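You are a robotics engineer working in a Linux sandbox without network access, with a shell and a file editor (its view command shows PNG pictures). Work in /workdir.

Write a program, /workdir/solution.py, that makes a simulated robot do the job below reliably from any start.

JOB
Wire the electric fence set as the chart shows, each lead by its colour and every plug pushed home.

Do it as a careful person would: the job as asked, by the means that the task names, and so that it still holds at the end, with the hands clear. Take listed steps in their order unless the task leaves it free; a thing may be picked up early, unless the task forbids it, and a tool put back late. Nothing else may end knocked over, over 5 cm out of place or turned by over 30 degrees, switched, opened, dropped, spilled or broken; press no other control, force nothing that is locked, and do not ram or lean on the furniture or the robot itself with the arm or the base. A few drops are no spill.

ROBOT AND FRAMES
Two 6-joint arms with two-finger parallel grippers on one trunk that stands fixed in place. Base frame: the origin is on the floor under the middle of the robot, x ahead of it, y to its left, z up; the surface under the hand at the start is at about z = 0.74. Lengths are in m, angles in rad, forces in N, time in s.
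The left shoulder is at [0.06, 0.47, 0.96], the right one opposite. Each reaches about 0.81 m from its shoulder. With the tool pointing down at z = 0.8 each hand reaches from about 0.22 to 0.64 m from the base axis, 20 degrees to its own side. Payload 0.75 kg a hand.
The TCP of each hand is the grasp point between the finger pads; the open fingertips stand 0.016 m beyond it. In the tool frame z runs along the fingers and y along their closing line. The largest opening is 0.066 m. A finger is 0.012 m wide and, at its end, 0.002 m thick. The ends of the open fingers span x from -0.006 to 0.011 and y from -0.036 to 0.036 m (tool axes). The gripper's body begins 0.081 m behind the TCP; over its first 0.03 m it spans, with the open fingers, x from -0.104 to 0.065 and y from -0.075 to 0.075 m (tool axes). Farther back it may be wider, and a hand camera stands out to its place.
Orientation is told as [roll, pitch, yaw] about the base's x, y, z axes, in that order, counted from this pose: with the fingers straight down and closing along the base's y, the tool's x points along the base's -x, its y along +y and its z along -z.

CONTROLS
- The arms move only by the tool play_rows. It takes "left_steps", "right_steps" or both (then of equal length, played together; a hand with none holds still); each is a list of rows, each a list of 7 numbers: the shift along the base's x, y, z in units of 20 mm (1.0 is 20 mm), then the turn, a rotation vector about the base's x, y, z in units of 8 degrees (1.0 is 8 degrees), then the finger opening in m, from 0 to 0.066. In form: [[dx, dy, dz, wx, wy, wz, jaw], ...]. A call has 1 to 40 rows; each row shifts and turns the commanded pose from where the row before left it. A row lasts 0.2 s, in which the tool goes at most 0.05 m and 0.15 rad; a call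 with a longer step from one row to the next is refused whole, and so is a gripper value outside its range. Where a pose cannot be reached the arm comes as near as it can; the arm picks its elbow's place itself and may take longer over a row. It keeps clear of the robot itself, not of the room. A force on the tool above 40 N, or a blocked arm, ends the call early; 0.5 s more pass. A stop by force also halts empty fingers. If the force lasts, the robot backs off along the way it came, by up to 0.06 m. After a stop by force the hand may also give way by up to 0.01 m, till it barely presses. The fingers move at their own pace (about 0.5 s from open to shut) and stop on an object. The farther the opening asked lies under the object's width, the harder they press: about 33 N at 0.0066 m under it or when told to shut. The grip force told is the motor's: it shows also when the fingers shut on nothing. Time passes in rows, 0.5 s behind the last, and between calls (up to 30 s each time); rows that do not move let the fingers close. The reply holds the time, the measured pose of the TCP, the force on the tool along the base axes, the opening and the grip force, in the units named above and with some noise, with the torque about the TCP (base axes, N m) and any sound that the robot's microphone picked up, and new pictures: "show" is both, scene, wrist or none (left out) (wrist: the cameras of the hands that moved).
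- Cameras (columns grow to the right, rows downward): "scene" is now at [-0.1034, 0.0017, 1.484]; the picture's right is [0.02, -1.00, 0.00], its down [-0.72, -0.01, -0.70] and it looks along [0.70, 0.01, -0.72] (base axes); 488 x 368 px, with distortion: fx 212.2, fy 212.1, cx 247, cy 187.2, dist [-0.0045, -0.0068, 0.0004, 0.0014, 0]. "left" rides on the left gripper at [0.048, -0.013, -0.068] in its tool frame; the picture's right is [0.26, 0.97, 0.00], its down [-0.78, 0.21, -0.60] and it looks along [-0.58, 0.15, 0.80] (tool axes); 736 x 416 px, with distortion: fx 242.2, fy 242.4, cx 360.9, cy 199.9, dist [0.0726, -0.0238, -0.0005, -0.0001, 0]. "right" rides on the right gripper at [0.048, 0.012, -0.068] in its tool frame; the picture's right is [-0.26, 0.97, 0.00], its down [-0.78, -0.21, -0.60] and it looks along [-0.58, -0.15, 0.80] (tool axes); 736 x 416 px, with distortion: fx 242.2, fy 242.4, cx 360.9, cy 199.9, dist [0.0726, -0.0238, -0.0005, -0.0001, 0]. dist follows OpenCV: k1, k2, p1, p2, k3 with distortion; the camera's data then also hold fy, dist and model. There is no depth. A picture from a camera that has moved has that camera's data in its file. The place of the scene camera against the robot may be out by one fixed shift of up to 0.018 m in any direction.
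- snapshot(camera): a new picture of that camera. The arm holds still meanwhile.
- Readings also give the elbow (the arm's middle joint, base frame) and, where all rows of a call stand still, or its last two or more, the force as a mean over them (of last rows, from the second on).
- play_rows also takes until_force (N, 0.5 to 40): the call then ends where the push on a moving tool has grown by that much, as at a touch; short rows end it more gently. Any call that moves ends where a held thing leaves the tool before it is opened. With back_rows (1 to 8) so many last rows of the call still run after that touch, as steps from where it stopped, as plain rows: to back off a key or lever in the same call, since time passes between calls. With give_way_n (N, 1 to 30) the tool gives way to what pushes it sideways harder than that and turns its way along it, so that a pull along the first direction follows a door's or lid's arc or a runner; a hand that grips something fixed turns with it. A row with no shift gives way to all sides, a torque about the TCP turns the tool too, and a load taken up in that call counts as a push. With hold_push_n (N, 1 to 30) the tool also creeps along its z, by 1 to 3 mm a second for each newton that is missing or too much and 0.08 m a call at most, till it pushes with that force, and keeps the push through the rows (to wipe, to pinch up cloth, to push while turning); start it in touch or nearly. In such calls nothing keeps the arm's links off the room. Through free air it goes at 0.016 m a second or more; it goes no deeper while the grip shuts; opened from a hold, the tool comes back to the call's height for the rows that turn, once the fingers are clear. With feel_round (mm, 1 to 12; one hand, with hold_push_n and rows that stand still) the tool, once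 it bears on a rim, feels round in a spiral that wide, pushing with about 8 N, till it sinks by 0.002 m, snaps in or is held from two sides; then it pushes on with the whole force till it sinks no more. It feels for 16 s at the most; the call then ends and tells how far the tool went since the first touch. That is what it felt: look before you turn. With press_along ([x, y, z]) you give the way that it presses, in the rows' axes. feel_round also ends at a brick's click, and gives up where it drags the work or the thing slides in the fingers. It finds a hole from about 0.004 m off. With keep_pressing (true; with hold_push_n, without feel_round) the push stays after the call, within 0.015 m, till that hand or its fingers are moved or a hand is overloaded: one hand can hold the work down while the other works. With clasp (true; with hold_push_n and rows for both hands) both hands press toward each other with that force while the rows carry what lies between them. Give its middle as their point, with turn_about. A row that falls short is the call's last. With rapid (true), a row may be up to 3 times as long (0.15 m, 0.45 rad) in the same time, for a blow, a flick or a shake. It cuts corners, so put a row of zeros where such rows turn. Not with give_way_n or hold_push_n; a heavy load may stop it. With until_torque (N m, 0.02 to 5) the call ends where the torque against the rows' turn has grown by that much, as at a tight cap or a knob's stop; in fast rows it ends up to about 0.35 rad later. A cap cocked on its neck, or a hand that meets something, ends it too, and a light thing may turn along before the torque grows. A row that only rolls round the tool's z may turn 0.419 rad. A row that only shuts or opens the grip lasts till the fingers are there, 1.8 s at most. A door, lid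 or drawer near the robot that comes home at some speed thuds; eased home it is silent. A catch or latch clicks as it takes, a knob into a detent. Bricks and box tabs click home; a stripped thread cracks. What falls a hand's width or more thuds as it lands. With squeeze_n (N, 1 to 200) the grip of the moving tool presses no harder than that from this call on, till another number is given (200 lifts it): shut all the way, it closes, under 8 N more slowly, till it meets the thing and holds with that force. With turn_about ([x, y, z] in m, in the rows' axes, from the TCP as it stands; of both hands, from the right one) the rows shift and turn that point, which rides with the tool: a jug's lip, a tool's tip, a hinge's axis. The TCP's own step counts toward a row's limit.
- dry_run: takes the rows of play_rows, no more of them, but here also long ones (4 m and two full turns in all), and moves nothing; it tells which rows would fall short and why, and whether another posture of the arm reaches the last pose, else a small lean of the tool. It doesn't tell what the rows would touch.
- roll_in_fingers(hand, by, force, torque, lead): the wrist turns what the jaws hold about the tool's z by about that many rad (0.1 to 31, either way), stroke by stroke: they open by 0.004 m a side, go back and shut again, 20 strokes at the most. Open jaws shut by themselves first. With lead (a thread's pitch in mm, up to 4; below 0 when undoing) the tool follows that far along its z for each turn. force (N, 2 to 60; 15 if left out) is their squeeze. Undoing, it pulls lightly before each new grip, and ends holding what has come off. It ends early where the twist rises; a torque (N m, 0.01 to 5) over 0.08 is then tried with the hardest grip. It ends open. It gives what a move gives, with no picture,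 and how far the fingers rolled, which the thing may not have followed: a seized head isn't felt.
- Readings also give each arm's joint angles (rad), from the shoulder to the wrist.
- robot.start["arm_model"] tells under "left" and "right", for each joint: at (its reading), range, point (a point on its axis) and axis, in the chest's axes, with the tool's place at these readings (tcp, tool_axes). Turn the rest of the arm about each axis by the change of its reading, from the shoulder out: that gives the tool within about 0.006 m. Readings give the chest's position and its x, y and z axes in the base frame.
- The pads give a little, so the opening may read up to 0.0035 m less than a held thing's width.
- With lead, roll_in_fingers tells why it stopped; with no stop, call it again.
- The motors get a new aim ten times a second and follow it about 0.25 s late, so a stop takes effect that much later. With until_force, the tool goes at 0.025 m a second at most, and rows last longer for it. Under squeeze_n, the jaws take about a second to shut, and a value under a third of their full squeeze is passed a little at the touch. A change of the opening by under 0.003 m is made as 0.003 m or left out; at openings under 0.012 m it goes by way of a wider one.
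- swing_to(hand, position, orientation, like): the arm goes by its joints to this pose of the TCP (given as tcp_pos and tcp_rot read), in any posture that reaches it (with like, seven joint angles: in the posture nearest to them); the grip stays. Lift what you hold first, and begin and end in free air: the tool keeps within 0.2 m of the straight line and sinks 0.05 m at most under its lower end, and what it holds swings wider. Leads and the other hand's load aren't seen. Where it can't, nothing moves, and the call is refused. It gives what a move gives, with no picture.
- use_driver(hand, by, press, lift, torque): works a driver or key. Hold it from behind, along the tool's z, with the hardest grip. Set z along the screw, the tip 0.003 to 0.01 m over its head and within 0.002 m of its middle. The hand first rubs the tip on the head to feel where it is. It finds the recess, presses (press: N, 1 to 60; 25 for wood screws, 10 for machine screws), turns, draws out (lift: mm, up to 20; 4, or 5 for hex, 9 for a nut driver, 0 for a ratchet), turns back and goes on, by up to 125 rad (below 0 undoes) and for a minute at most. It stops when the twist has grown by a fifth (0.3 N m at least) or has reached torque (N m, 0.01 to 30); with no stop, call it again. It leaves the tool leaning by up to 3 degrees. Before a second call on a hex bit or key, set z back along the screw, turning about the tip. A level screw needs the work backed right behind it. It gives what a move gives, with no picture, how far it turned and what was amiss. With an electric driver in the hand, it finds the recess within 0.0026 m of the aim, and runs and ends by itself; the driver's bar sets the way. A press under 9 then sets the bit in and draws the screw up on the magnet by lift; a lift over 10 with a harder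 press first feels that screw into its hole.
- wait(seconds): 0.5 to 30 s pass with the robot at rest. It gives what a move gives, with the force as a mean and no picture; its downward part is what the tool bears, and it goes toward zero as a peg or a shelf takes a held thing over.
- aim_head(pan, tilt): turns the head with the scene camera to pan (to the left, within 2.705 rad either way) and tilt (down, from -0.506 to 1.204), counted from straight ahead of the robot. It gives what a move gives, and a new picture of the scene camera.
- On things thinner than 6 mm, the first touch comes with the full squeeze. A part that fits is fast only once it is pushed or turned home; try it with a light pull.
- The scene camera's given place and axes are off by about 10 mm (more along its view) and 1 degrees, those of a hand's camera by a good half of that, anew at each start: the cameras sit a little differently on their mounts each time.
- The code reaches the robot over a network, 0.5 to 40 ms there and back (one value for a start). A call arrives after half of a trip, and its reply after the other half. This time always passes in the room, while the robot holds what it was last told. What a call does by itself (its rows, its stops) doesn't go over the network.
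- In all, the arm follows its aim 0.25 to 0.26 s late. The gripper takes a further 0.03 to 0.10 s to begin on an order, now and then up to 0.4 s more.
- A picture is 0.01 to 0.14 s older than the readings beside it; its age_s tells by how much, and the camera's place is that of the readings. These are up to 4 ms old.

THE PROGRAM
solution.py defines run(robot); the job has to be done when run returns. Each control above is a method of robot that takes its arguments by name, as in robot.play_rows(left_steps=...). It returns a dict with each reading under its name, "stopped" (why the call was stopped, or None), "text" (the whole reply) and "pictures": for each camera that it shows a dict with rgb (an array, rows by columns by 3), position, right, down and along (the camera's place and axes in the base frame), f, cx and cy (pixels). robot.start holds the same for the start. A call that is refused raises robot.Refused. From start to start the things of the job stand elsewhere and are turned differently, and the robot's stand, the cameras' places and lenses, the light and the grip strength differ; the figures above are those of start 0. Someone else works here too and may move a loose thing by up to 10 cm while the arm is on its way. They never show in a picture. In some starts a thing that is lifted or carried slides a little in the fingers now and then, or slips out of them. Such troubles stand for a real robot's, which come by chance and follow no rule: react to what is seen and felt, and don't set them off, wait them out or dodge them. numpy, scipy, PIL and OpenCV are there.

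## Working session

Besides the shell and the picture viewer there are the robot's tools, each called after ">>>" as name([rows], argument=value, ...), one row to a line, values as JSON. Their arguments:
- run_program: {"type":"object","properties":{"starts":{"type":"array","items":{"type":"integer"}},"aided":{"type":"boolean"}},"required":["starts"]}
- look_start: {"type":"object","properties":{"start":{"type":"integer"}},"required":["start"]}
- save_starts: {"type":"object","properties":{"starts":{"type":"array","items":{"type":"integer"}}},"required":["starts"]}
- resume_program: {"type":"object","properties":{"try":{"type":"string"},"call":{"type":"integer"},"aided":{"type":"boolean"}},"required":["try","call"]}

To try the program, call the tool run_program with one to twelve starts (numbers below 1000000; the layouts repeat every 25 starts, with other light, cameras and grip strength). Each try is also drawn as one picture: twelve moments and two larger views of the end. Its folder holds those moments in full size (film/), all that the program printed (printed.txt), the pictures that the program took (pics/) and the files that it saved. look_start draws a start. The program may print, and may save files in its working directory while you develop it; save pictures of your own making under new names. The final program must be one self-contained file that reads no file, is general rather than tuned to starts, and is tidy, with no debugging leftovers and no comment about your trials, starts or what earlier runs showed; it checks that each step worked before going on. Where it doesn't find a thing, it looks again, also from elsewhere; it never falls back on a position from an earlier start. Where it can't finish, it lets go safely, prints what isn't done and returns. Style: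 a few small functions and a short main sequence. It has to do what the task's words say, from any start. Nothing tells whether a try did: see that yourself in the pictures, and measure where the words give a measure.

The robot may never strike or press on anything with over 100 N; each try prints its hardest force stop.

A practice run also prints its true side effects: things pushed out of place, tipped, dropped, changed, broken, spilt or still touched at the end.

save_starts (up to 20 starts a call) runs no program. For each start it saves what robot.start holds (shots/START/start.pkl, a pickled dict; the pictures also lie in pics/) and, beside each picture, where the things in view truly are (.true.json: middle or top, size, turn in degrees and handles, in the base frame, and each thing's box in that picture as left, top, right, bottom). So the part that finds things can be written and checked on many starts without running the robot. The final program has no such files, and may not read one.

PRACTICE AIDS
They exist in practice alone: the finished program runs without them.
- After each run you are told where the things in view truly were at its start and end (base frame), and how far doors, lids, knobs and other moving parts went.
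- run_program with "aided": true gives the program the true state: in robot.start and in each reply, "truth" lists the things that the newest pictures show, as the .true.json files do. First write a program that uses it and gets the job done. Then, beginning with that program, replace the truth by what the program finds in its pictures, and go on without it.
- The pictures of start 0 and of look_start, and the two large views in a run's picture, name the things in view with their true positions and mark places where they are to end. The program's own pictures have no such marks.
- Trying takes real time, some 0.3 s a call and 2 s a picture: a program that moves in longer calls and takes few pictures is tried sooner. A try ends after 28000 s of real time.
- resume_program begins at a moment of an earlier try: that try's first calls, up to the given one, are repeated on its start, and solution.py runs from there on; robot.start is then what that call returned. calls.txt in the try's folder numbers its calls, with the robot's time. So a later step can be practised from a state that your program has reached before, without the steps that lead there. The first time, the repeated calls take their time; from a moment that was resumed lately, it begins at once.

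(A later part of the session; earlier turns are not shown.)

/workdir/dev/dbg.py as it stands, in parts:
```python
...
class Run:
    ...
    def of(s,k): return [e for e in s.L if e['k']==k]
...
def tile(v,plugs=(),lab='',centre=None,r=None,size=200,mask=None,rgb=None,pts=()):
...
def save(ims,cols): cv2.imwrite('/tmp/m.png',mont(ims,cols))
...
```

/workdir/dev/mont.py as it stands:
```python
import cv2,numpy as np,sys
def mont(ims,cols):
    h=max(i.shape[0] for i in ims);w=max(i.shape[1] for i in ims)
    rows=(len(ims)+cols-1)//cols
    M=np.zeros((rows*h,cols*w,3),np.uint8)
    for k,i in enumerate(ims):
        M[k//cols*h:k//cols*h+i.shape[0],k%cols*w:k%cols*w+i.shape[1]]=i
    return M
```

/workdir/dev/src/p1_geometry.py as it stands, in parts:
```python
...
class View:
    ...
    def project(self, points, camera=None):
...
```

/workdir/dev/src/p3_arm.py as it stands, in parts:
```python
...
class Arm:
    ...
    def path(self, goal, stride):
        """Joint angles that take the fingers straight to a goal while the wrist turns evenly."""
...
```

```bash
cd /workdir; sed -n '/^# ---------------------------------------------------------------- plugging in/,/^# ---------------------------------------------------------------- the job/p' dev/src_017/p5_job.py; cat dev/wrap.py; cat dev/build.sh; ls runs
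```

```text
# ---------------------------------------------------------------- plugging in

def tip_at(arm, socket, hold):
    return (np.linalg.inv(socket) @ arm.tool() @ np.linalg.inv(hold))[:3, 3]


def press(arm, socket, hold, force):
    """Presses along the pin from where it is. What the waist cannot give comes from pressing outward from it."""
    x, y, _ = socket[:3, 3] - arm.pivots[0]
    push = force * socket[:3, 0]
    waist = x * push[1] - y * push[0]
    push[1] += (np.clip(waist, -WAIST_TORQUE, WAIST_TORQUE) - waist) / x
    target = socket @ pose(tip_at(arm, socket, hold) + [0.002 * np.sign(force), 0, 0]) @ hold
    arm.move(target, 0.001, np.r_[push, np.cross(carry(socket, np.array([0.003, 0, 0])) - target[:3, 3], push)])


def probe(arm, spot, hold, strongest):
    """Sets the pin on a spot of the face and presses lightly; returns how deep it has gone."""
    for deep in (-0.013, -0.009, -0.007, -0.006, -0.005, -0.004):
        arm.move(spot @ pose([deep, 0, 0]) @ hold, 0.015)
        if deep > -0.01 and np.linalg.norm(tip_at(arm, spot, hold)[1:]) < 0.0009:
            break
    arm.move(spot @ pose([0.003, 0, 0]) @ hold, 0.003, np.zeros(6))
    for force in range(2, strongest + 1, 2):
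        press(arm, spot, hold, force)
    return tip_at(arm, spot, hold)[0]


def feel_hold(arm, socket, hold):
    """Mends the hold by a touch above the socket; the pictures leave it unsure along their line of sight."""
    deep = probe(arm, socket @ pose([0, 0, 0.007]), hold, 4)
    sight = [-0.02, 0, 0] - (hold @ arm.mount)[:3, 3]
    return pose(np.r_[deep, 0.8 * np.clip(deep, -0.005, 0.005) * sight[1:] / sight[0]]) @ hold


def push_home(arm, socket, hold):
    """Pushes the started plug harder and harder, with a fresh grip where it sticks; tells whether it snapped home."""
    for strongest in (16, 22, 22, 26):
        with contextlib.suppress(Trouble):
            for force in range(8, strongest + 1, 2):
                if "snap" not in arm.heard:
                    press(arm, socket, hold, force)
        press(arm, socket, hold, 0)
        if "snap" in arm.heard:
            return True
        tip = tip_at(arm, socket, hold)
        if tip[0] > 0.005:
            hold = pose([0, 0, 0.009 - hold[2, 3]]) @ hold
            arm.grip(SNUG)
            arm.move(socket @ pose(tip) @ hold)
            arm.grip(0.0)
    for force in range(2, 14, 2):
        if tip_at(arm, socket, hold)[0] > 0:
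            press(arm, socket, hold, -force)
    return False


def plug_in(arm, board, colour, name, grip):
    """Takes the held plug to a socket, pushes it home and lets go."""
    roll = approach(arm, board.socket(name), grip)
    for misses in ([(0, 0), (0, -2), (0, 2)], [(0, 0), (2, 0), (-2, 0)]):
        hold = measure_hold(arm, board, colour, name, grip)
        for side in (0.03, -0.03):
            arm.move(board.socket(name) @ pose([-0.018, side, 0.045]) @ roll @ hold)
            board.update(arm, [arm.look()])
        hold = feel_hold(arm, board.socket(name) @ roll, hold)
        for sideways, up in misses:
            socket, arm.heard = board.socket(name) @ pose([0, sideways / 1000, up / 1000]) @ roll, ""
            if probe(arm, socket, hold, 8) > 0.0025:
                if not push_home(arm, socket, hold):
                    raise Trouble("the plug would not go home")
                board.wired.add(name)
                return let_go(arm)
        arm.move(board.socket(name) @ pose([-0.02, 0, 0]) @ roll @ hold)
    raise Trouble("the pin did not find the socket")


# ---------------------------------------------------------------- the job
"""dev wrapper: logs calls and the core's steps"""
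import sys;sys.path.insert(0,'/workdir/dev')
import core,pickle,numpy as np,time,traceback,copy,shutil
from core import gap,pose
LOG=[];S=dict(n=0,t=0,truth=None,board=None,F=[],r=None)
def out(*a): print('%d|%.0f'%(S['n'],S['t']),*a)
def mm(x,d=1): return '['+' '.join('%.*f'%(d,v*1e3) for v in np.ravel(x))+']'
def pp(P): return '(%.0f %.0f %.0f)'%tuple(S['board'].local(P)*[1e3,1e3,57.3])
class Proxy:
    def __init__(s,r): s.r=r;s.start=r.start;s.Refused=r.Refused;LOG.append(dict(k='start',r=r.start))
    def __getattr__(s,name):
        f=getattr(s.r,name)
        def call(**kw):
            S['n']+=1;r=f(**kw);S['t']=r.get('time',S['t']);S['r']=r
            if r.get('truth') and r.get('pictures'):S['truth']=r['truth']
            if r.get('heard') or r.get('stopped'): r.get('heard')=='snap' and not r.get('stopped') or out('   *',r.get('heard') or '',(r.get('stopped') or '').split('):')[-1].split(';')[0].split('(')[0][-24:])
            LOG.append(dict(k='call',n=S['n'],name=name,kw=kw,r={k:v for k,v in r.items() if k!='pictures' or name=='aim_head'}))
            return r
        return call
def hook(owner,name,after=None,before=None):
    f=getattr(owner,name,None)
    if f is None: print('no hook',name);return
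    def g(*a,**k):
        if before: before(*a,**k)
        r=f(*a,**k)
        if after: after(r,*a,**k)
        return r
    setattr(owner,name,g)
def rec(k,**kw): LOG.append(dict(k=k,n=S['n'],**kw))
def on_look(v,arm): v.n=S['n'];v.side=arm.side;v.truth=S['truth'];rec('view',view=v)
def on_update(r,b,arm,views,*a,**k):
    S['board']=b;rec('update',names=r,state=b.state.copy(),sd=np.sqrt(np.diag(b.cover)),side=arm.side,views=[v.n for v in views])
    if set(r)&b.wired: out('  RING at wired',set(r)&b.wired)
def on_go(r,arm,goal,stride=0,free=True):
    rec('move',side=arm.side,target=arm.tool(goal),tool=arm.tool(),push=None if free else np.zeros(6),q=arm.q,sag=arm.sag.copy(),fr=arm.friction.copy(),w=arm.width,jaw=arm.jaw)
def on_bear(r,arm,target,point,force):
    rec('move',side=arm.side,target=target,tool=arm.tool(),push=force,q=arm.q,sag=arm.sag.copy(),fr=arm.friction.copy(),w=arm.width,jaw=arm.jaw)
def on_find(r,view,colour,board,*a): rec('find',view=view.n,colour=colour,plugs=r,board=board)
def on_survey(r,arm,b):
    rec('survey',side=arm.side,mount=arm.mount,shadow=arm.shadows[core.HELD],shadows=arm.shadows);out('survey',arm.side,mm(b.state[:3]),'mount',mm(arm.mount[:3,3]-arm.told_mount[:3,3]))
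def on_search(r,b,colour,*a): out(colour,*[pp(p) for p in r])
def on_hover(r,arm,b,colour,plug,grip,*a): S['pick']='%s %s t%.0f'%(arm.side[0],pp(r),np.degrees(np.arccos(-grip[2,2])));rec('pick',side=arm.side,colour=colour,plug=r,grip=grip)
def pre_grasp(arm,tool): S['g']=tool
def on_grasp(r,arm,tool): out('  grasp',S['pick'],'w%.1f dz%.1f'%(arm.width*1e3,(arm.tool()[2,3]-tool[2,3])*1e3));S['pick']='AGAIN'
def on_detour(r,*a): out('  DETOUR',r[0].side[0],'grip',mm(r[1][:3,3],0),np.degrees(gap(core.DOWN,r[1])[3:]).round(),'to',pp(r[2]))
def on_held(g,arm,board,colour,name,grip,*a):
    V=[e['view'] for e in LOG if e['k']=='view'][-2:];view=V[1]
    rec('held',view=view.n,views=[v.n for v in V],colour=colour,grip=g,prior=grip,tool=arm.tool(view.q),name=name);S['held']='%s %s %.0f'%(name,mm(g[:3,3]),np.degrees(np.arcsin(g[0,2])));S['F']=[]
    if not core.is_sound(g): out('   UNSOUND',S['held'])
def pre_press(arm,socket,hold,force): S['F'].append([force,np.full(3,np.nan),0])
def on_press(t,arm,socket,hold,force,*a):
    S['F'][-1][1:]=t,np.linalg.norm(S['r'][arm.side+'_wrist_force']);rec('press',force=force,tip=t,socket=socket,hold=hold,side=arm.side)
def trace(): s=' '.join('%.0f:%.1f'%(f,t[0]*1e3) for f,t,F in S['F'])+' '+mm(S['F'][-1][1][1:]);S['F']=[];return s
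def on_feel(r,arm,socket,hold): out('  ',S['held'],'touch',trace());S['socket']=socket
def on_start(r,arm,spot,hold):
    if r is None: out('   MISS',mm((np.linalg.inv(S['socket'])@spot)[1:3,3],0),trace())
    else: S['in']='bore '+mm((np.linalg.inv(S['socket'])@r)[1:3,3])+' '+trace().split(' [')[0]+' |'
def on_push(r,*a): rec('push',ok=r,F=list(S['F']));F=max(f[2] for f in S['F']);out('   OK' if r else '   FAIL',S['in'],trace(),'F%.0f'%F)
hook(core.Arm,'look',on_look);hook(core.Board,'update',on_update);hook(core.Arm,'go',on_go);hook(core.Arm,'bear',on_bear);hook(core,'find_plugs',on_find)
hook(core,'survey',on_survey);hook(core,'search',on_search);hook(core,'hover',on_hover);hook(core,'grasp',on_grasp,pre_grasp);hook(core,'measure_hold',on_held);hook(core,'push_home',on_push)
hook(core,'press',on_press,pre_press);hook(core,'feel_hold',on_feel);hook(core,'start_pin',on_start);hook(core,'detour',on_detour)
def run(robot,main=None):
    shutil.copy(core.__file__,'core_used.py');t=time.time();so=sys.stdout;sys.stdout=open('log.txt','w',1)
    try: (main or core.run)(Proxy(robot))
    except Exception: traceback.print_exc(file=sys.stdout)
    out('real %.0f s'%(time.time()-t));pickle.dump(LOG,open('log.pkl','wb'));sys.stdout=so
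    print('wired',len(S['board'].wired))
#!/bin/sh
cd /workdir; cat dev/src/p*.py > dev/core.py
003_start0
004_start0
005_start0
006_start0
007_start0
008_start0
009_start0
010_start0
011_start0
012_start0
012_start13
012_start18
012_start20
012_start3
012_start7
013_start0
014_start0
014_start3
015_start0
015_start18
015_start3
016_start3
017_start0
017_start13
017_start18
017_start20
017_start3
017_start7
018_start0
018_start13
019_start0
019_start13
020_start13
020_start20
```

```bash
cd /workdir; cat dev/src_017/p3_arm.py | sed -n '60,160p'; cat dev/tp2.py dev/tpush.py dev/dbg.py; cat runs/020_start20/printed.txt | head -50
```

```text
                return q if np.all((q > LOWEST + spare) & (q < HIGHEST - spare)) else None
        return None

    def reaches(self, *targets):
        return all(self.solve(target, 0.04) is not None for target in targets)

    def path(self, goal, stride):
        """Joint angles that take the fingers straight to a goal while the wrist turns evenly."""
        start, end = self.tool()[:3, 3], self.tool(goal)[:3, 3]
        count = int(max(np.linalg.norm(end - start) / stride, np.abs(goal - self.q).sum() / 0.13)) + 1
        way = np.linspace(self.q, goal, count + 1)
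        for q, point in zip(way, np.linspace(start, end, count + 1)):
            for _ in range(3):
                q[:3] += np.linalg.solve(self.chain(q)[1][:3, :3], point - self.tool(q)[:3, 3])
        return way

    def play(self, aims):
        frames, rows = [self.command] + [self.chain(aim)[0] for aim in aims], []
        for shift in itertools.starmap(gap, zip(frames, frames[1:])):
            parts = int(max(np.linalg.norm(shift[:3]) / 0.048, np.linalg.norm(shift[3:]) / 0.145)) + 1
            rows += [[*(shift / parts / ROW).tolist(), self.jaw]] * parts
        for first in range(0, len(rows), 40):
            reply = self.robot.play_rows(**{self.side + "_steps": rows[first:first + 40]})
            self.read(reply)
            self.heard += str(reply.get("heard", ""))
            if reply["stopped"] or "out of reach" in reply["text"]:
                self.command = self.chain(self.q + SAG)[0]
                raise Trouble(reply["stopped"] or "a pose is out of reach")
        self.command = frames[-1]

    def move(self, target, stride=0.03, push=None, slack=0.001):
        """Goes to a pose, aiming past the joints' friction. In touch, push is the force to add to that."""
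        goal = self.solve(target)
        if goal is None:
            raise Trouble("a pose is out of reach")
        way = self.path(goal, stride)
        heading = np.sign(np.diff(way, axis=0)) * (np.ptp(way, axis=0) > slack)
        aims = way[1:] + self.sag + heading * self.friction
        if push is None:
            self.play([*aims, aims[-1], goal + self.sag])
            miss = np.clip(goal - self.q, -0.012, 0.012) * np.abs(heading[-1])
            self.sag += 0.4 * miss
            self.friction = np.clip(self.friction + 0.1 * heading[-1] * miss, 0.4 * FRICTION, 1.4 * FRICTION)
        else:
            self.play(aims + self.chain(goal)[1].T @ push / STIFFNESS)

    def hop(self, target):
        """Goes to a pose by way of a safe height."""
        for frame in (self.tool(), target):
            raised = pose([0, 0, TRAVEL_Z - frame[2, 3]]) @ frame
            if frame[2, 3] < TRAVEL_Z - 0.015 and self.solve(raised) is not None:
                self.move(raised)
        self.move(target)

    def grip(self, jaw):
        self.jaw = jaw
        self.play([self.q + self.sag] * 3)

    def is_parked(self):
        return distance(self.tool(), pose([0.33, 0.47 * self.sign, 1.0])) < 0.05

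    def park(self):
        """Takes the hand up and to its own side."""
        place = [0.33, 0.47 * self.sign, 1.0]
        if not self.is_parked():
            if self.tool()[2, 3] < 0.94:
                self.hop(pose([0.33, np.clip(self.tool()[1, 3] * self.sign, 0.1, 0.47) * self.sign, 0.96]) @ DOWN)
            self.read(self.robot.swing_to(hand=self.side, position=place, orientation=[0, 0, 0]))
            self.command = pose(place) @ DOWN
from dbg import *
import core
class Rb: pass
def go(name,lo,hi):
    R=Run(name);C={e['n']:e for e in R.of('call')};M={e['n']:e for e in R.of('move')};rb=Rb();rb.start=R.start
    A={s:Arm(rb,s) for s in ('left','right')}
    for e in R.of('press'):
        n=e['n']
        if lo<=n<=hi:
            m=M[n];r=C[n]['r'];h=e['side'];a=A[h];g=gap(m['target'],m['tool'])
            a.error=[u for u in R.of('update') if u['n']<=n][-1]['state'][3+15*(h=='right'):18+15*(h=='right')]
            q=a.solve(m['target'])
            print(n,h[0],'%2d'%e['force'],'tip',e['tip']*1e3,'rot',np.degrees(g[3:]),'dq',((m['q']-q)*1e3).round(),'F',np.array(r[h+'_wrist_force']).round(),'T',np.array(r[h+'_wrist_torque'])*10,'w',r[h+'_width'],r.get('heard') or '')
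    print('sag',m['sag']*1e3,'fr',m['fr']*1e3,'q',m['q'])
for k in range(1,len(sys.argv),3): go(sys.argv[k],int(sys.argv[k+1]),int(sys.argv[k+2]))
from dbg import *
R=Run(sys.argv[1]);lo,hi=int(sys.argv[2]),int(sys.argv[3]);C={e['n']:e for e in R.of('call')};M={e['n']:e for e in R.of('move')}
for n in range(lo,hi+1):
    c=C[n];r=c['r']
    if c['name']!='play_rows':print(n,c['name']);continue
    h='left' if 'left_steps' in c['kw'] else 'right';e=M.get(n)
    s='%d %s rows %d F %s T %s w %.4f z %.3f'%(n,h[0],len(c['kw'][h+'_steps']),np.array(r[h+'_wrist_force']),np.array(r[h+'_wrist_torque'])*10,r[h+'_width'],r[h+'_tcp_pos'][2])
    if e: g=gap(e['target'],e['tool']);s+=' tool %s err %s %s push %s'%((e['tool'][:3,3]*1e3).round(1),g[:3]*1e3,np.degrees(g[3:]),None if e['push'] is None else round(np.linalg.norm(e['push'][:3])))
    print(s,(r['stopped'] or '')[:18])
import sys;sys.path.insert(0,'/workdir/dev')
from core import *
import pickle,glob
from mont import mont
np.set_printoptions(precision=1,suppress=True,linewidth=200)
class Run:
    def __init__(s,name):
        s.dir=glob.glob('/workdir/runs/*%s'%name)[0] if '_' in str(name) else glob.glob('/workdir/runs/%03d_*'%int(name))[0]
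        s.L=pickle.load(open(s.dir+'/log.pkl','rb'));s.V={e['n']:e['view'] for e in s.L if e['k']=='view'}
        s.sv={e['side']:e for e in s.L if e['k']=='survey'};s.start=s.L[0]['r']
    def of(s,k): return [e for e in s.L if e['k']==k]
    def board(s,n):
        st=[e for e in s.of('update') if e['n']<=n][-1]['state'];return pose([st[0],st[1],SOCKET_Z],[0,0,st[2]])
def tile(v,plugs=(),lab='',centre=None,r=None,size=200,mask=None,rgb=None,pts=()):
    rgb=v.rgb if rgb is None else rgb
    if centre is None: k=size/736;u0=np.zeros(2);wh=(size,int(416*k))
    else: k=size/(2*r);u0=np.array(centre)-r;wh=(size,size)
    A=np.c_[np.eye(2)*k,-u0*k];im=cv2.warpAffine(np.ascontiguousarray(rgb[...,::-1]),A,wh,flags=cv2.INTER_CUBIC if k>1 else cv2.INTER_AREA)
    if mask is not None:
        m=cv2.warpAffine(mask.astype('f4'),A,wh)>0;cv2.drawContours(im,cv2.findContours(m.astype('u1'),cv2.RETR_LIST,cv2.CHAIN_APPROX_NONE)[0],-1,(255,255,0),1)
    for P,col in zip(plugs,[(255,0,255),(255,255,255),(0,255,255)]*9):
        for part in plug_parts(): cv2.polylines(im,[cv2.convexHull(((v.project(carry(P,part))-u0)*k*16).astype('i4'))],True,col,1,cv2.LINE_AA,4)
    for X in pts: cv2.drawMarker(im,tuple(((v.project(X)-u0)*k).round().astype(int).tolist()),(0,255,255),cv2.MARKER_CROSS,7)
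    im=im[::-1,::-1].copy();cv2.putText(im,str(lab),(2,12),0,.42,(0,0,0),3);cv2.putText(im,str(lab),(2,12),0,.42,(255,255,255));return im
def save(ims,cols): cv2.imwrite('/tmp/m.png',mont(ims,cols))
def held(R,sel=slice(None)):
    ims=[]
    for e in R.of('held')[sel]:
        v=R.V[e['view']];c=v.project(carry(e['tool'],np.array([.008,0,.008])))
        ims.append(tile(v,[e['tool']@np.linalg.inv(e['grip'])],'%d %s'%(v.n,e['colour']),c,60,mask=R.sv[v.side]['shadow']))
    return ims
def views(R,ns,size=490):
    ims=[]
    for n in ns:
        n=min(R.V,key=lambda m:abs(m-n));v=R.V[n];P=sum([e['plugs'] for e in R.of('find') if e['view']==n],[])
        try: pts=carry(R.board(n),plane(0,list(SOCKETS.values()),0))
        except IndexError: pts=()
        ims.append(tile(v,P,n,size=size,pts=pts))
    return ims
if __name__=='__main__':
    R=Run(sys.argv[1])
    if sys.argv[2]=='held': save(held(R)[:32],8)
    else: save(views(R,list(map(int,sys.argv[2:]))),3)
wired 9
```

```bash
cd /workdir; cat runs/020_start13/log.txt | cut -c1-260; echo; cat runs/020_start20/log.txt | cut -c1-260
```

```text
21|44 survey right [555.1 11.4 0.7] mount [-3.8 -1.9 -0.0]
41|92 survey left [550.1 14.8 8.7] mount [2.8 0.8 0.1]
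43|105 yellow (-135 99 -16) (-166 11 -19)
51|118   grasp l (-136 100 -18) t30 w12.0 dz1.5
85|162    battery CHARGE [-4.6 -0.2 14.4] 30 touch 4:1.0 4:1.3 [-2.7 -1.0]
97|185    OK bore [-0.3 1.0] 4:2.4 6:3.1 7:4.6 | 8:5.3 11:7.9 14:8.8 1:9.0 [0.5 0.1] F25
102|194 yellow (-170 42 -92)
yellow lead: the fingers did not close on the plug alone
116|224 yellow (-167 40 -95)
124|240   grasp l (-168 40 -97) t30 w12.0 dz0.6
160|288    panel OUT [-10.4 -0.7 11.9] 30 touch 4:2.1 4:1.9 [0.0 0.3]
177|323    *  assed its limit at 40 N 
181|329   grasp AGAIN w12.0 dz-0.9
193|355   grasp AGAIN w12.0 dz-0.8
196|362    OK bore [-0.1 2.0] 4:1.4 6:2.0 7:3.0 8:4.6 | 8:5.2 11:6.5 14:7.8 15:8.5 15:10.6 16:11.3 16:13.8 20:nan 1:13.3 10:6.0 13:5.9 16:6.2 17:7.0 17:9.0 18:9.4 18:11.6 22:13.9 1:14.2 12:5.3 15:6.2 1:5.5 [0.4 -0.7] F34
201|370 black (-55 238 3) (-61 331 5)
210|384   grasp l (-56 238 4) t30 w12.0 dz1.3
241|424    battery LOAD [-6.0 -0.4 13.7] 30 touch 4:2.6 4:2.9 [-1.3 -1.6]
254|449    OK bore [-0.0 1.2] 4:1.8 6:2.4 7:4.7 | 8:5.3 11:6.3 14:9.0 1:8.9 [0.3 0.4] F20
259|457 black (-61 343 29)
268|471    *  held thing left the tool
black lead: stopped in row 3 (left hand): the held thing left the tool; the commanded pose is now the measured one
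273|480 black (-54 341 39)
282|494   grasp l (-54 342 40) t30 w12.0 dz-0.1
315|540    energizer POWER [-9.3 -0.1 12.9] 30 touch 4:2.5 4:2.1 [-1.3 -1.5]
327|561    OK bore [0.8 0.5] 4:3.3 6:5.2 | 8:6.9 11:9.0 1:9.1 [-0.8 1.8] F20
334|577 red (-100 -175 4) (-107 -82 4)
342|590   grasp r (-100 -175 4) t30 w12.0 dz1.4
372|628    arrester IN [-5.0 0.2 14.8] 30 touch 4:0.0 [-2.8 -1.9]
386|660    OK bore [0.8 1.3] 4:0.0 6:2.2 7:5.2 | 8:6.1 11:6.5 14:6.7 15:7.4 15:13.6 16:15.0 16:17.0 1:17.2 [-0.7 -0.7] F35
391|667 red (-101 -71 27)
399|678   grasp r (-101 -70 28) t30 w12.0 dz-0.5
430|718    energizer FENCE [-5.2 0.3 13.8] 30 touch 4:0.3 [-1.1 -2.2]
444|742    *  assed its limit at 40 N 
446|747    OK bore [0.6 0.6] 4:0.9 6:3.3 7:6.1 | 8:7.3 11:8.8 14:10.6 15:nan 15:15.1 1:14.7 [-0.6 -2.2] F34
451|755 blue (-74 -25 -5) (-82 -118 -6)
459|768   grasp r (-82 -119 -5) t30 w12.0 dz0.7
493|813    arrester OUT [-6.3 0.4 14.7] 31 touch 4:3.5 4:4.2 4:1.1 [-3.6 -1.1]
510|849    OK bore [-0.0 0.2] 4:0.0 6:1.1 7:3.2 8:6.0 | 8:6.7 11:8.0 14:7.8 15:8.2 15:12.6 16:14.0 16:15.4 1:15.7 [0.2 -0.8] F28
515|859 blue (-77 -81 42)
523|873   grasp r (-76 -78 42) t30 w12.0 dz2.3
539|893    UNSOUND tester FENCE [-7.8 0.2 16.7] 45
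556|917   grasp AGAIN w12.0 dz0.6
572|938    UNSOUND tester FENCE [-10.7 1.2 10.1] 58
blue lead: the plug would not go in
593|968 blue (-86 -88 -5)
602|981   grasp r (-85 -89 -4) t30 w12.0 dz0.6
642|1036    tester FENCE [-9.9 0.8 15.9] 43 touch 4:3.5 4:3.6 [-3.1 -1.0]
648|1046    MISS [0 0] 4:-0.0 6:-0.1 [-2.6 -0.9]
653|1054    MISS [0 3] 4:0.3 6:-0.3 [-4.1 -1.8]
658|1063    MISS [0 -3] 4:-0.4 6:0.1 [-3.9 -0.9]
663|1072    MISS [3 0] 4:0.1 6:-0.4 [-2.0 -1.5]
669|1082    MISS [-3 0] 4:-0.3 6:0.3 [-5.1 -2.0]
690|1114   grasp AGAIN w12.0 dz0.6
706|1134    UNSOUND tester FENCE [1.5 0.7 18.0] 22
723|1159   grasp AGAIN w12.0 dz-1.8
763|1215    tester FENCE [-1.4 0.5 15.7] 30 touch 4:3.2 4:4.6 4:5.1 4:2.5 4:2.5 [-3.7 -2.2]
770|1226    MISS [0 0] 4:-0.1 6:-0.1 [-1.7 -1.3]
776|1236    MISS [0 3] 4:0.3 6:0.2 [-1.7 -2.2]
788|1262    OK bore [0.2 -3.7] 4:1.4 6:2.5 7:4.3 | 8:6.4 11:9.3 14:11.1 15:12.5 15:15.7 1:15.1 [-0.4 0.7] F29
801|1287 green (-53 -346 -2) (-83 40 22)
812|1309   grasp l (-84 38 18) t30 w12.0 dz1.5
844|1351    energizer GROUND [-7.2 -0.2 13.9] 30 touch 4:1.0 [-1.4 -2.5]
854|1366    *  assed its limit at 40 N 
855|1367    *  assed its limit at 40 N 
856|1368    *  assed its limit at 40 N 
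858|1373    OK bore [1.2 0.9] 4:4.8 | 8:8.1 11:nan 14:nan 15:nan 15:14.8 1:14.7 [-0.6 0.1] F26
865|1387 green (-53 -347 -3)
874|1401   grasp r (-51 -347 -2) t30 w12.0 dz8.0
889|1421    UNSOUND tester GROUND [-0.4 -0.2 19.3] 31
904|1443   grasp AGAIN w12.0 dz-0.6
918|1463    UNSOUND tester GROUND [-0.9 0.6 15.9] 30
933|1485   grasp AGAIN w12.0 dz-0.1
977|1546    tester GROUND [-3.1 0.7 14.5] 30 touch 4:2.6 4:4.2 4:4.7 4:3.5 4:3.1 [-4.3 -1.9]
982|1555    MISS [0 0] 4:-0.1 6:0.2 [-3.1 -0.7]
991|1568    MISS [0 3] 4:-0.1 6:0.1 [-1.1 -2.3]
1004|1595    OK bore [0.0 -3.0] 4:0.8 6:0.8 7:2.1 8:4.5 | 8:6.7 11:9.4 14:11.4 15:13.8 1:14.2 [-1.0 0.2] F29
1021|1631 real 2930 s

21|42 survey right [542.2 -98.3 -5.0] mount [-0.6 1.6 0.2]
43|92 survey left [542.6 -96.2 -6.4] mount [3.9 2.5 6.0]
45|104 yellow (-100 178 -25) (-143 94 -26)
53|118   grasp l (-100 177 -27) t30 w11.7 dz0.5
80|153    battery CHARGE [-4.3 -1.0 13.0] 30 touch 4:1.8 [-0.4 -3.7]
93|179    *  assed its limit at 40 N 
94|180    *  assed its limit at 40 N 
98|186   grasp AGAIN w12.0 dz-0.5
100|191    OK bore [-0.9 2.3] 4:1.4 6:4.7 | 8:5.9 11:6.2 14:8.4 15:9.0 15:11.7 16:11.9 16:nan 20:nan 1:18.6 10:8.9 1:9.2 [-0.5 0.9] F38
105|199 yellow (-150 113 -65)
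113|216   grasp l (-151 112 -67) t30 w12.0 dz-0.9
147|261    panel OUT [-4.5 -1.2 12.4] 30 touch 4:2.0 4:2.3 [-0.5 -1.6]
158|284    OK bore [1.2 1.3] 4:1.7 6:3.8 | 8:5.4 11:6.8 14:7.3 15:9.2 1:9.4 [0.2 0.4] F28
163|291 black (-136 283 16) (-164 373 18)
171|303   grasp l (-136 282 17) t30 w11.7 dz-0.5
205|348    battery LOAD [-7.5 -0.9 11.7] 30 touch 4:2.0 [0.7 -0.6]
215|369    OK bore [0.6 -0.5] 4:1.9 6:4.1 | 8:5.0 11:6.5 14:10.1 1:10.2 [0.0 2.7] F20
220|378 black (-167 316 77)
228|393   grasp l (-167 312 80) t30 w11.7 dz-0.5
275|466    energizer POWER [-9.2 -0.6 11.6] 30 touch 4:0.6 4:1.8 4:4.8 4:4.9 4:3.9 4:5.0 4:5.7 [-0.6 4.3]
283|479    MISS [-0 0] 4:-2.0 6:0.5 [3.9 -4.3]
294|497    *  assed its limit at 40 N 
295|499    *  assed its limit at 40 N 
296|500    *  assed its limit at 40 N 
298|504    *  assed its limit at 40 N 
299|506    *  assed its limit at 40 N 
300|507    *  assed its limit at 40 N 
black lead: the fingers did not close on the plug alone
310|524 black (-79 103 -60)
black lead: the fingers did not close on the plug alone
324|553 black (-87 116 -54)
332|570   grasp l (-87 115 -56) t30 w12.0 dz-1.7
351|597    UNSOUND energizer POWER [2.4 -1.0 10.6] 28
black lead: the fingers did not close on the plug alone
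375|635 black (-97 129 -57)
375|635   DETOUR l grip [-6 0 13] [  0. -15.   0.] to (-100 87 -0)
black lead: the fingers did not close on the plug alone
390|658 black (-98 130 -57)
black lead: the fingers did not close on the plug alone
404|686 black (-99 130 -60)
412|701   grasp l (-99 129 -60) t30 w12.0 dz2.2
450|758    *  assed its limit at 40 N 
black lead: stopped in row 9 (left hand): the force on the tool passed its limit at 40 N (the readings are from after the stop); the commanded pose is now the measured one
451|759    *  assed its limit at 40 N 
470|791 black (-20 60 -121)
black lead: the plug lies out of reach
black lead: no loose plug was found
black lead: no loose plug was found
black lead: no loose plug was found
black lead: no loose plug was found
608|1144 red (-152 -257 -16) (-126 -167 -16)
617|1159   grasp r (-126 -167 -16) t30 w11.7 dz-0.3
649|1203    arrester IN [-5.9 0.4 13.8] 31 touch 4:1.4 [-7.4 -2.3]
661|1228    OK bore [0.4 -0.3] 4:-0.1 6:1.3 7:4.0 | 8:7.4 11:9.3 14:11.4 15:15.7 1:15.0 [0.2 -1.6] F26
666|1236 red (-135 -279 -55)
674|1251   grasp r (-135 -278 -56) t30 w11.7 dz0.1
706|1295    energizer FENCE [-5.3 0.3 13.9] 30 touch 4:1.7 4:1.5 [-2.6 -2.5]
719|1322    OK bore [0.4 0.1] 4:1.9 6:4.9 | 8:5.3 11:8.0 14:7.6 15:10.8 15:17.2 1:16.9 [0.3 -0.1] F29
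726|1331 blue (-56 -93 18) (-85 -4 18)
736|1346   grasp r (-55 -93 18) t30 w11.7 dz0.4
777|1408    arrester OUT [-7.0 0.3 13.6] 31 touch 4:2.0 4:5.0 4:6.0 4:8.7 4:10.1 4:2.0 4:2.1 [-6.1 -2.5]
792|1437    OK bore [0.7 0.6] 4:4.0 | 8:6.3 11:8.6 14:11.2 15:11.2 15:16.1 16:17.6 1:17.5 [0.1 1.6] F30
797|1446 blue (-132 -84 59)
805|1465   grasp r (-133 -85 59) t30 w11.7 dz-0.7
845|1522    tester FENCE [-7.0 0.4 13.9] 31 touch 4:2.1 4:1.4 [-4.1 -0.3]
860|1556    OK bore [-0.4 0.7] 4:0.9 6:1.3 7:1.3 8:4.2 | 8:6.3 11:7.8 14:9.5 15:10.9 15:12.7 16:14.1 16:17.2 1:16.8 [0.5 -0.4] F21
867|1574 green (-121 -331 -4) (-95 38 -4)
875|1586   grasp r (-95 38 -4) t30 w11.7 dz-0.4
903|1624    energizer GROUND [-6.9 0.1 13.7] 31 touch 4:0.7 4:0.3 [-4.5 -5.2]
921|1661    OK bore [0.8 4.4] 4:0.1 6:0.9 7:1.6 8:7.0 | 8:6.8 11:7.0 14:8.5 15:8.6 15:14.5 16:19.7 1:18.7 [0.4 -3.2] F32
926|1672 green (-121 -331 -4)
935|1693   grasp r (-121 -330 -4) t35 w11.7 dz-0.7
987|1770    tester GROUND [-6.6 0.4 13.8] 36 touch 4:1.7 4:1.3 [-5.5 -1.3]
996|1785    MISS [0 0] 4:0.6 6:0.9 7:0.8 [-4.0 1.1]
1004|1800    MISS [0 3] 4:0.7 6:1.0 7:1.2 8:0.7 [-3.0 1.0]
1018|1832    OK bore [0.1 -0.7] 4:2.9 6:2.3 7:5.9 | 8:8.6 11:9.3 14:9.6 15:11.6 15:13.0 16:13.6 16:17.2 1:17.6 [-0.8 0.1] F22
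Not done: the black lead is not in energizer POWER.
1035|1872 real 2665 s
```

```bash
cd /workdir/dev; python3 tpush.py 20_start13 103 113; python3 tpush.py 20_start13 260 270;  python3 tpush.py 20_start20 311 321; python3 tpush.py 20_start20 376 388; python3 tpush.py 20_start13 866 876
```

```text
103 l rows 38 F [-0.6  1.4 -1.3] T [-0.5 -0.9  0.9] w 0.0256 z 0.875 tool [380.5  74.8 875.3] err [-0.1  0.1  0.3] [ 0.  -0.3 -0.2] push None 
104 l rows 6 F [-0.7  0.6 -2.3] T [-0.9 -1.5  1.4] w 0.0256 z 0.819 tool [380.   74.6 819. ] err [-0.5 -0.2 -0.1] [-0.1  0.  -0.2] push None 
105 snapshot
106 l rows 5 F [-3.6  2.6 -1.1] T [-0.9 -1.9  2. ] w 0.0016 z 0.789 tool [379.5  59.8 789.2] err [0.3 0.4 0.2] [-0.1 -0.1 -0.1] push None 
107 l rows 3 F [-4.9  4.3  0.8] T [-0.9 -1.4  1.5] w 0.0016 z 0.777 tool [380.   59.4 777.6] err [ 0.9 -0.   0.6] [-0.1 -0.2 -0. ] push None 
108 l rows 3 F [-2.7  2.9 -0.5] T [-0.6 -1.4  1.2] w 0.0176 z 0.777 
109 l rows 4 F [-5.4  6.   4.5] T [ 1.   2.3 -1.7] w 0.0180 z 0.759 tool [379.6  58.8 758.8] err [ 0.5 -0.6 -0.2] [0.2 0.  0.3] push 0 
110 l rows 3 F [-1.3  0.5 -1.4] T [-0.5 -1.7  1.6] w 0.0160 z 0.759 
111 l rows 3 F [-3.4  2.9 -0.4] T [-0.4  1.3  0.1] w 0.0180 z 0.759 
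112 l rows 3 F [-1.4  0.1 -1.6] T [-0.8 -2.1  2. ] w 0.0260 z 0.759 
113 l rows 6 F [ 0.4 -0.9 -0.7] T [ 0.3 -1.  -0.2] w 0.0260 z 0.803 tool [367.9  58.9 802.9] err [-0.2 -0.6 -0.6] [ 0.1 -0.1 -0. ] push None 
260 l rows 18 F [ 1.1 -0.6 -1. ] T [-1.6 -0.3  0. ] w 0.0256 z 0.875 tool [468.5 347.5 875.5] err [-0.2 -0.1  0.5] [ 0.  -0.   0.2] push None 
261 l rows 7 F [-2.1  1.2 -2.3] T [-1.7 -1.3 -1.8] w 0.0256 z 0.819 tool [468.  347.4 819.2] err [-0.8 -0.2  0.1] [-0.1  0.2 -0.3] push None 
262 snapshot
263 l rows 5 F [ 0.6 -1.  -0.9] T [0.7 0.6 0.8] w 0.0016 z 0.789 tool [477.2 351.5 789.6] err [-0.1 -0.   0.6] [-0.2 -0.   0. ] push None 
264 l rows 4 F [ 0.   0.  -1.9] T [2.8 0.3 0.8] w 0.0016 z 0.776 tool [476.9 352.9 776.6] err [-0.4  1.4 -0.4] [0.1 0.1 0.1] push None 
265 l rows 3 F [ 1.3 -0.7 -2.5] T [1.4 0.  0.2] w 0.0016 z 0.774 tool [478.7 351.2 774.6] err [ 1.4 -0.3 -0.4] [-0.  -0.  -0.2] push None 
266 l rows 3 F [ 1.7 -0.2 -0.7] T [0.4 0.4 1. ] w 0.0176 z 0.774 
267 l rows 4 F [-13.1   2.8  28.5] T [0.4 3.9 0.2] w 0.0192 z 0.770 tool [480.8 350.5 770.8] err [ 3.5 -1.  11.8] [ 0.3 -1.2 -0.7] push 0 
268 l rows 3 F [-1.5  0.2  2.2] T [3.1 0.4 0.9] w 0.0000 z 0.771 stopped in row 3 (
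269 l rows 3 F [-3.1  1.9  1.4] T [-0.6 -0.7 -0.9] w 0.0256 z 0.771 
270 l rows 7 F [ 1.4 -1.4 -1.4] T [0.5 0.2 0.2] w 0.0260 z 0.815 tool [470.4 350.8 815.8] err [ 1.4 -0.8 -0.5] [-0.2 -0.4  0.1] push None 
311 l rows 27 F [-1.7  1.7 -0.5] T [ 1.2  0.2 -1. ] w 0.0261 z 0.876 tool [452.9  27.  876.3] err [-0.6  0.6  1.3] [ 0.1  0.1 -0.4] push None 
312 l rows 5 F [-5.5  5.2  0.3] T [-2.2 -1.4  0.7] w 0.0261 z 0.820 tool [453.4  25.7 820.7] err [-0.2 -0.6  1.6] [ 0.1  0.3 -0.4] push None 
313 snapshot
314 l rows 7 F [-3.6  3.8 -2. ] T [-2.9 -1.5  0.4] w 0.0021 z 0.788 tool [457.1  18.1 787.8] err [-0.1 -0.7 -1.2] [ 0.1  0.1 -0.2] push None 
315 l rows 3 F [-4.5  4.1 -0.1] T [-2.7 -1.6  0.7] w 0.0021 z 0.778 tool [457.8  18.6 776.8] err [ 0.6 -0.1 -0.2] [ 0.1  0.2 -0.2] push None 
316 l rows 3 F [ 3.2 -4.4  0.1] T [ 2.1  1.3 -0.7] w 0.0180 z 0.778 
317 l rows 4 F [ 1.7 -1.4  1.2] T [ 1.9  1.5 -0.6] w 0.0180 z 0.758 tool [456.2  19.1 757.7] err [-1.   0.4 -1.3] [-0.1  0.  -0. ] push 0 
318 l rows 3 F [ 3.7 -4.2 -2.4] T [-0.1 -1.2 -0.2] w 0.0168 z 0.758 
319 l rows 3 F [ 3.4 -3.5 -2. ] T [0.7 1.4 0.2] w 0.0180 z 0.758 
320 l rows 3 F [ 0.1 -0.8 -1.5] T [-0.4 -1.6 -0.1] w 0.0261 z 0.758 
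321 l rows 6 F [ 3.7 -5.7 -2.5] T [ 2.3  1.7 -0.5] w 0.0261 z 0.803 tool [442.7  18.7 802.9] err [-0.1  1.  -0.3] [ 0.  -0.  -0.1] push None 
376 l rows 12 F [ 0.  -0.5 -0.5] T [ 0.2 -0.8 -0.3] w 0.0261 z 0.876 tool [445.3  36.7 875.2] err [1.2 0.3 0.2] [ 0.2 -0.1  0.3] push None 
377 l rows 5 F [ 0.2 -0.9 -1. ] T [-0.4 -0.8 -0.1] w 0.0261 z 0.822 tool [445.4  36.4 821.5] err [1.3 0.  0.8] [ 0.1 -0.2  0.1] push None 
378 snapshot
379 l rows 5 F [ 1.5 -2.8 -2. ] T [ 0.7 -0.2 -0.4] w 0.0024 z 0.790 tool [443.6  37.8 789.1] err [0.3 0.2 0.1] [-0.   0.2 -0.2] push None 
380 l rows 3 F [ 6.8 -7.1 -2.1] T [ 2.1  1.8 -0.1] w 0.0024 z 0.776 tool [444.9  37.6 775.1] err [ 1.6 -0.  -1.9] [-0.  -0.   0.1] push None 
381 l rows 3 F [ 2.8 -3.6 -1.7] T [0.3 1.9 0.3] w 0.0024 z 0.775 tool [443.3  38.1 774.2] err [-0.   0.5 -0.8] [0.1 0.  0.1] push None 
382 l rows 3 F [ 7.2 -8.5 -1.7] T [ 2.3  1.5 -0.3] w 0.0183 z 0.774 
383 l rows 3 F [-6.2  6.6  4. ] T [ 2.6  1.8 -0.2] w 0.0183 z 0.762 tool [443.5  37.4 760.2] err [ 0.3 -0.3  1.2] [-0.2 -0.2  0.1] push 0 
384 l rows 3 F [ 2.5 -3.7 -0.6] T [ 2.1  0.5 -0.7] w 0.0168 z 0.762 
385 l rows 3 F [ 2.9 -3.4 -2.2] T [ 1.2  0.  -0.6] w 0.0180 z 0.762 
386 l rows 3 F [ 2.9 -3.4 -1.5] T [ 1.2  0.5 -0.4] w 0.0261 z 0.761 
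387 l rows 6 F [-0.6  0.7 -1.1] T [0.4 0.2 0.1] w 0.0261 z 0.807 tool [429.4  37.2 806.1] err [-1.3  0.7 -0.2] [0.  0.2 0. ] push None 
388 l rows 5 F [-2.6  3.5 -2.9] T [-2.2 -1.3  0.4] w 0.0261 z 0.877 tool [429.9  37.  876.6] err [ 0.5 -0.2  1.6] [-0.1 -0.1  0.1] push None 
866 r rows 14 F [ 3.1  1.9 -0.2] T [-1.1  1.7 -1. ] w 0.0256 z 0.875 tool [ 481.5 -332.4  876.1] err [ 1.  -0.8  1.1] [ 0.   0.2 -0.5] push None 
867 r rows 9 F [ 0.8 -0.3 -0.4] T [ 0.2 -0.3  0.7] w 0.0256 z 0.820 tool [ 481.6 -333.1  820.2] err [ 1.1 -1.5  1.1] [-0.1  0.3 -0.7] push None 
868 snapshot
869 r rows 6 F [-2.2  0.  -0.3] T [ 0.5 -0.5  1. ] w 0.0016 z 0.788 tool [ 494.6 -331.9  788. ] err [-2. -0. -1.] [-0.   0.3 -0.1] push None 
870 r rows 5 F [1.3 0.2 1.3] T [-1.5  0.8 -1.6] w 0.0016 z 0.778 tool [ 498.1 -330.7  778.3] err [1.5 1.2 1.3] [ 0.1  0.  -0.1] push None 
871 r rows 3 F [0.9 0.4 0.4] T [-0.6  0.3 -0.9] w 0.0016 z 0.774 tool [ 496.4 -331.5  774.5] err [-0.2  0.4 -0.5] [-0.   0.2  0.1] push None 
872 r rows 3 F [-0.7 -0.7  0.3] T [ 0.7 -0.7  0.9] w 0.0176 z 0.774 
873 r rows 4 F [-8.  -4.1 15.8] T [ 1.2 -1.  -0.9] w 0.0172 z 0.767 tool [ 502.  -333.5  766.4] err [ 5.4 -1.6  7.4] [ 0.6 -0.8 -0.7] push 0 
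874 r rows 3 F [-0.1  1.   0.6] T [ 1.5 -0.7  1.1] w 0.0120 z 0.767 
875 r rows 5 F [ 3.9  2.  -5.4] T [ 0.4  0.3 -0.4] w 0.0116 z 0.776 tool [ 497.6 -334.1  776.8] err [-2.  -2.1 -3.7] [-0.4  0.3 -0.2] push None 
876 r rows 6 F [ 1.4  0.4 -1.7] T [-0.7  0.7 -1.1] w 0.0116 z 0.792 tool [ 496.4 -334.2  792.6] err [-0.2 -2.3 -1.4] [-0.1  0.2 -0.4] push None 
```

```bash
cd /workdir/dev; cat > /tmp/a.py <<'E'
import sys;sys.path.insert(0,'/workdir/dev')
from dbg import *
ims=[]
for name,ns in (('20_start13',[106,119,263,277,869]),('20_start20',[314,327,379,394,407])):
    R=Run(name)
    for n in ns:
        e=min(R.of('pick'),key=lambda e:abs(e['n']-n));v=R.V[e['n']]
        c=v.project(e['plug'][:3,3])
        ims.append(tile(v,[e['plug']],'%s %d'%(name[-2:],v.n),c,90,size=300))
save(ims,5)
E
python3 /tmp/a.py
```

```text
(no output)
```

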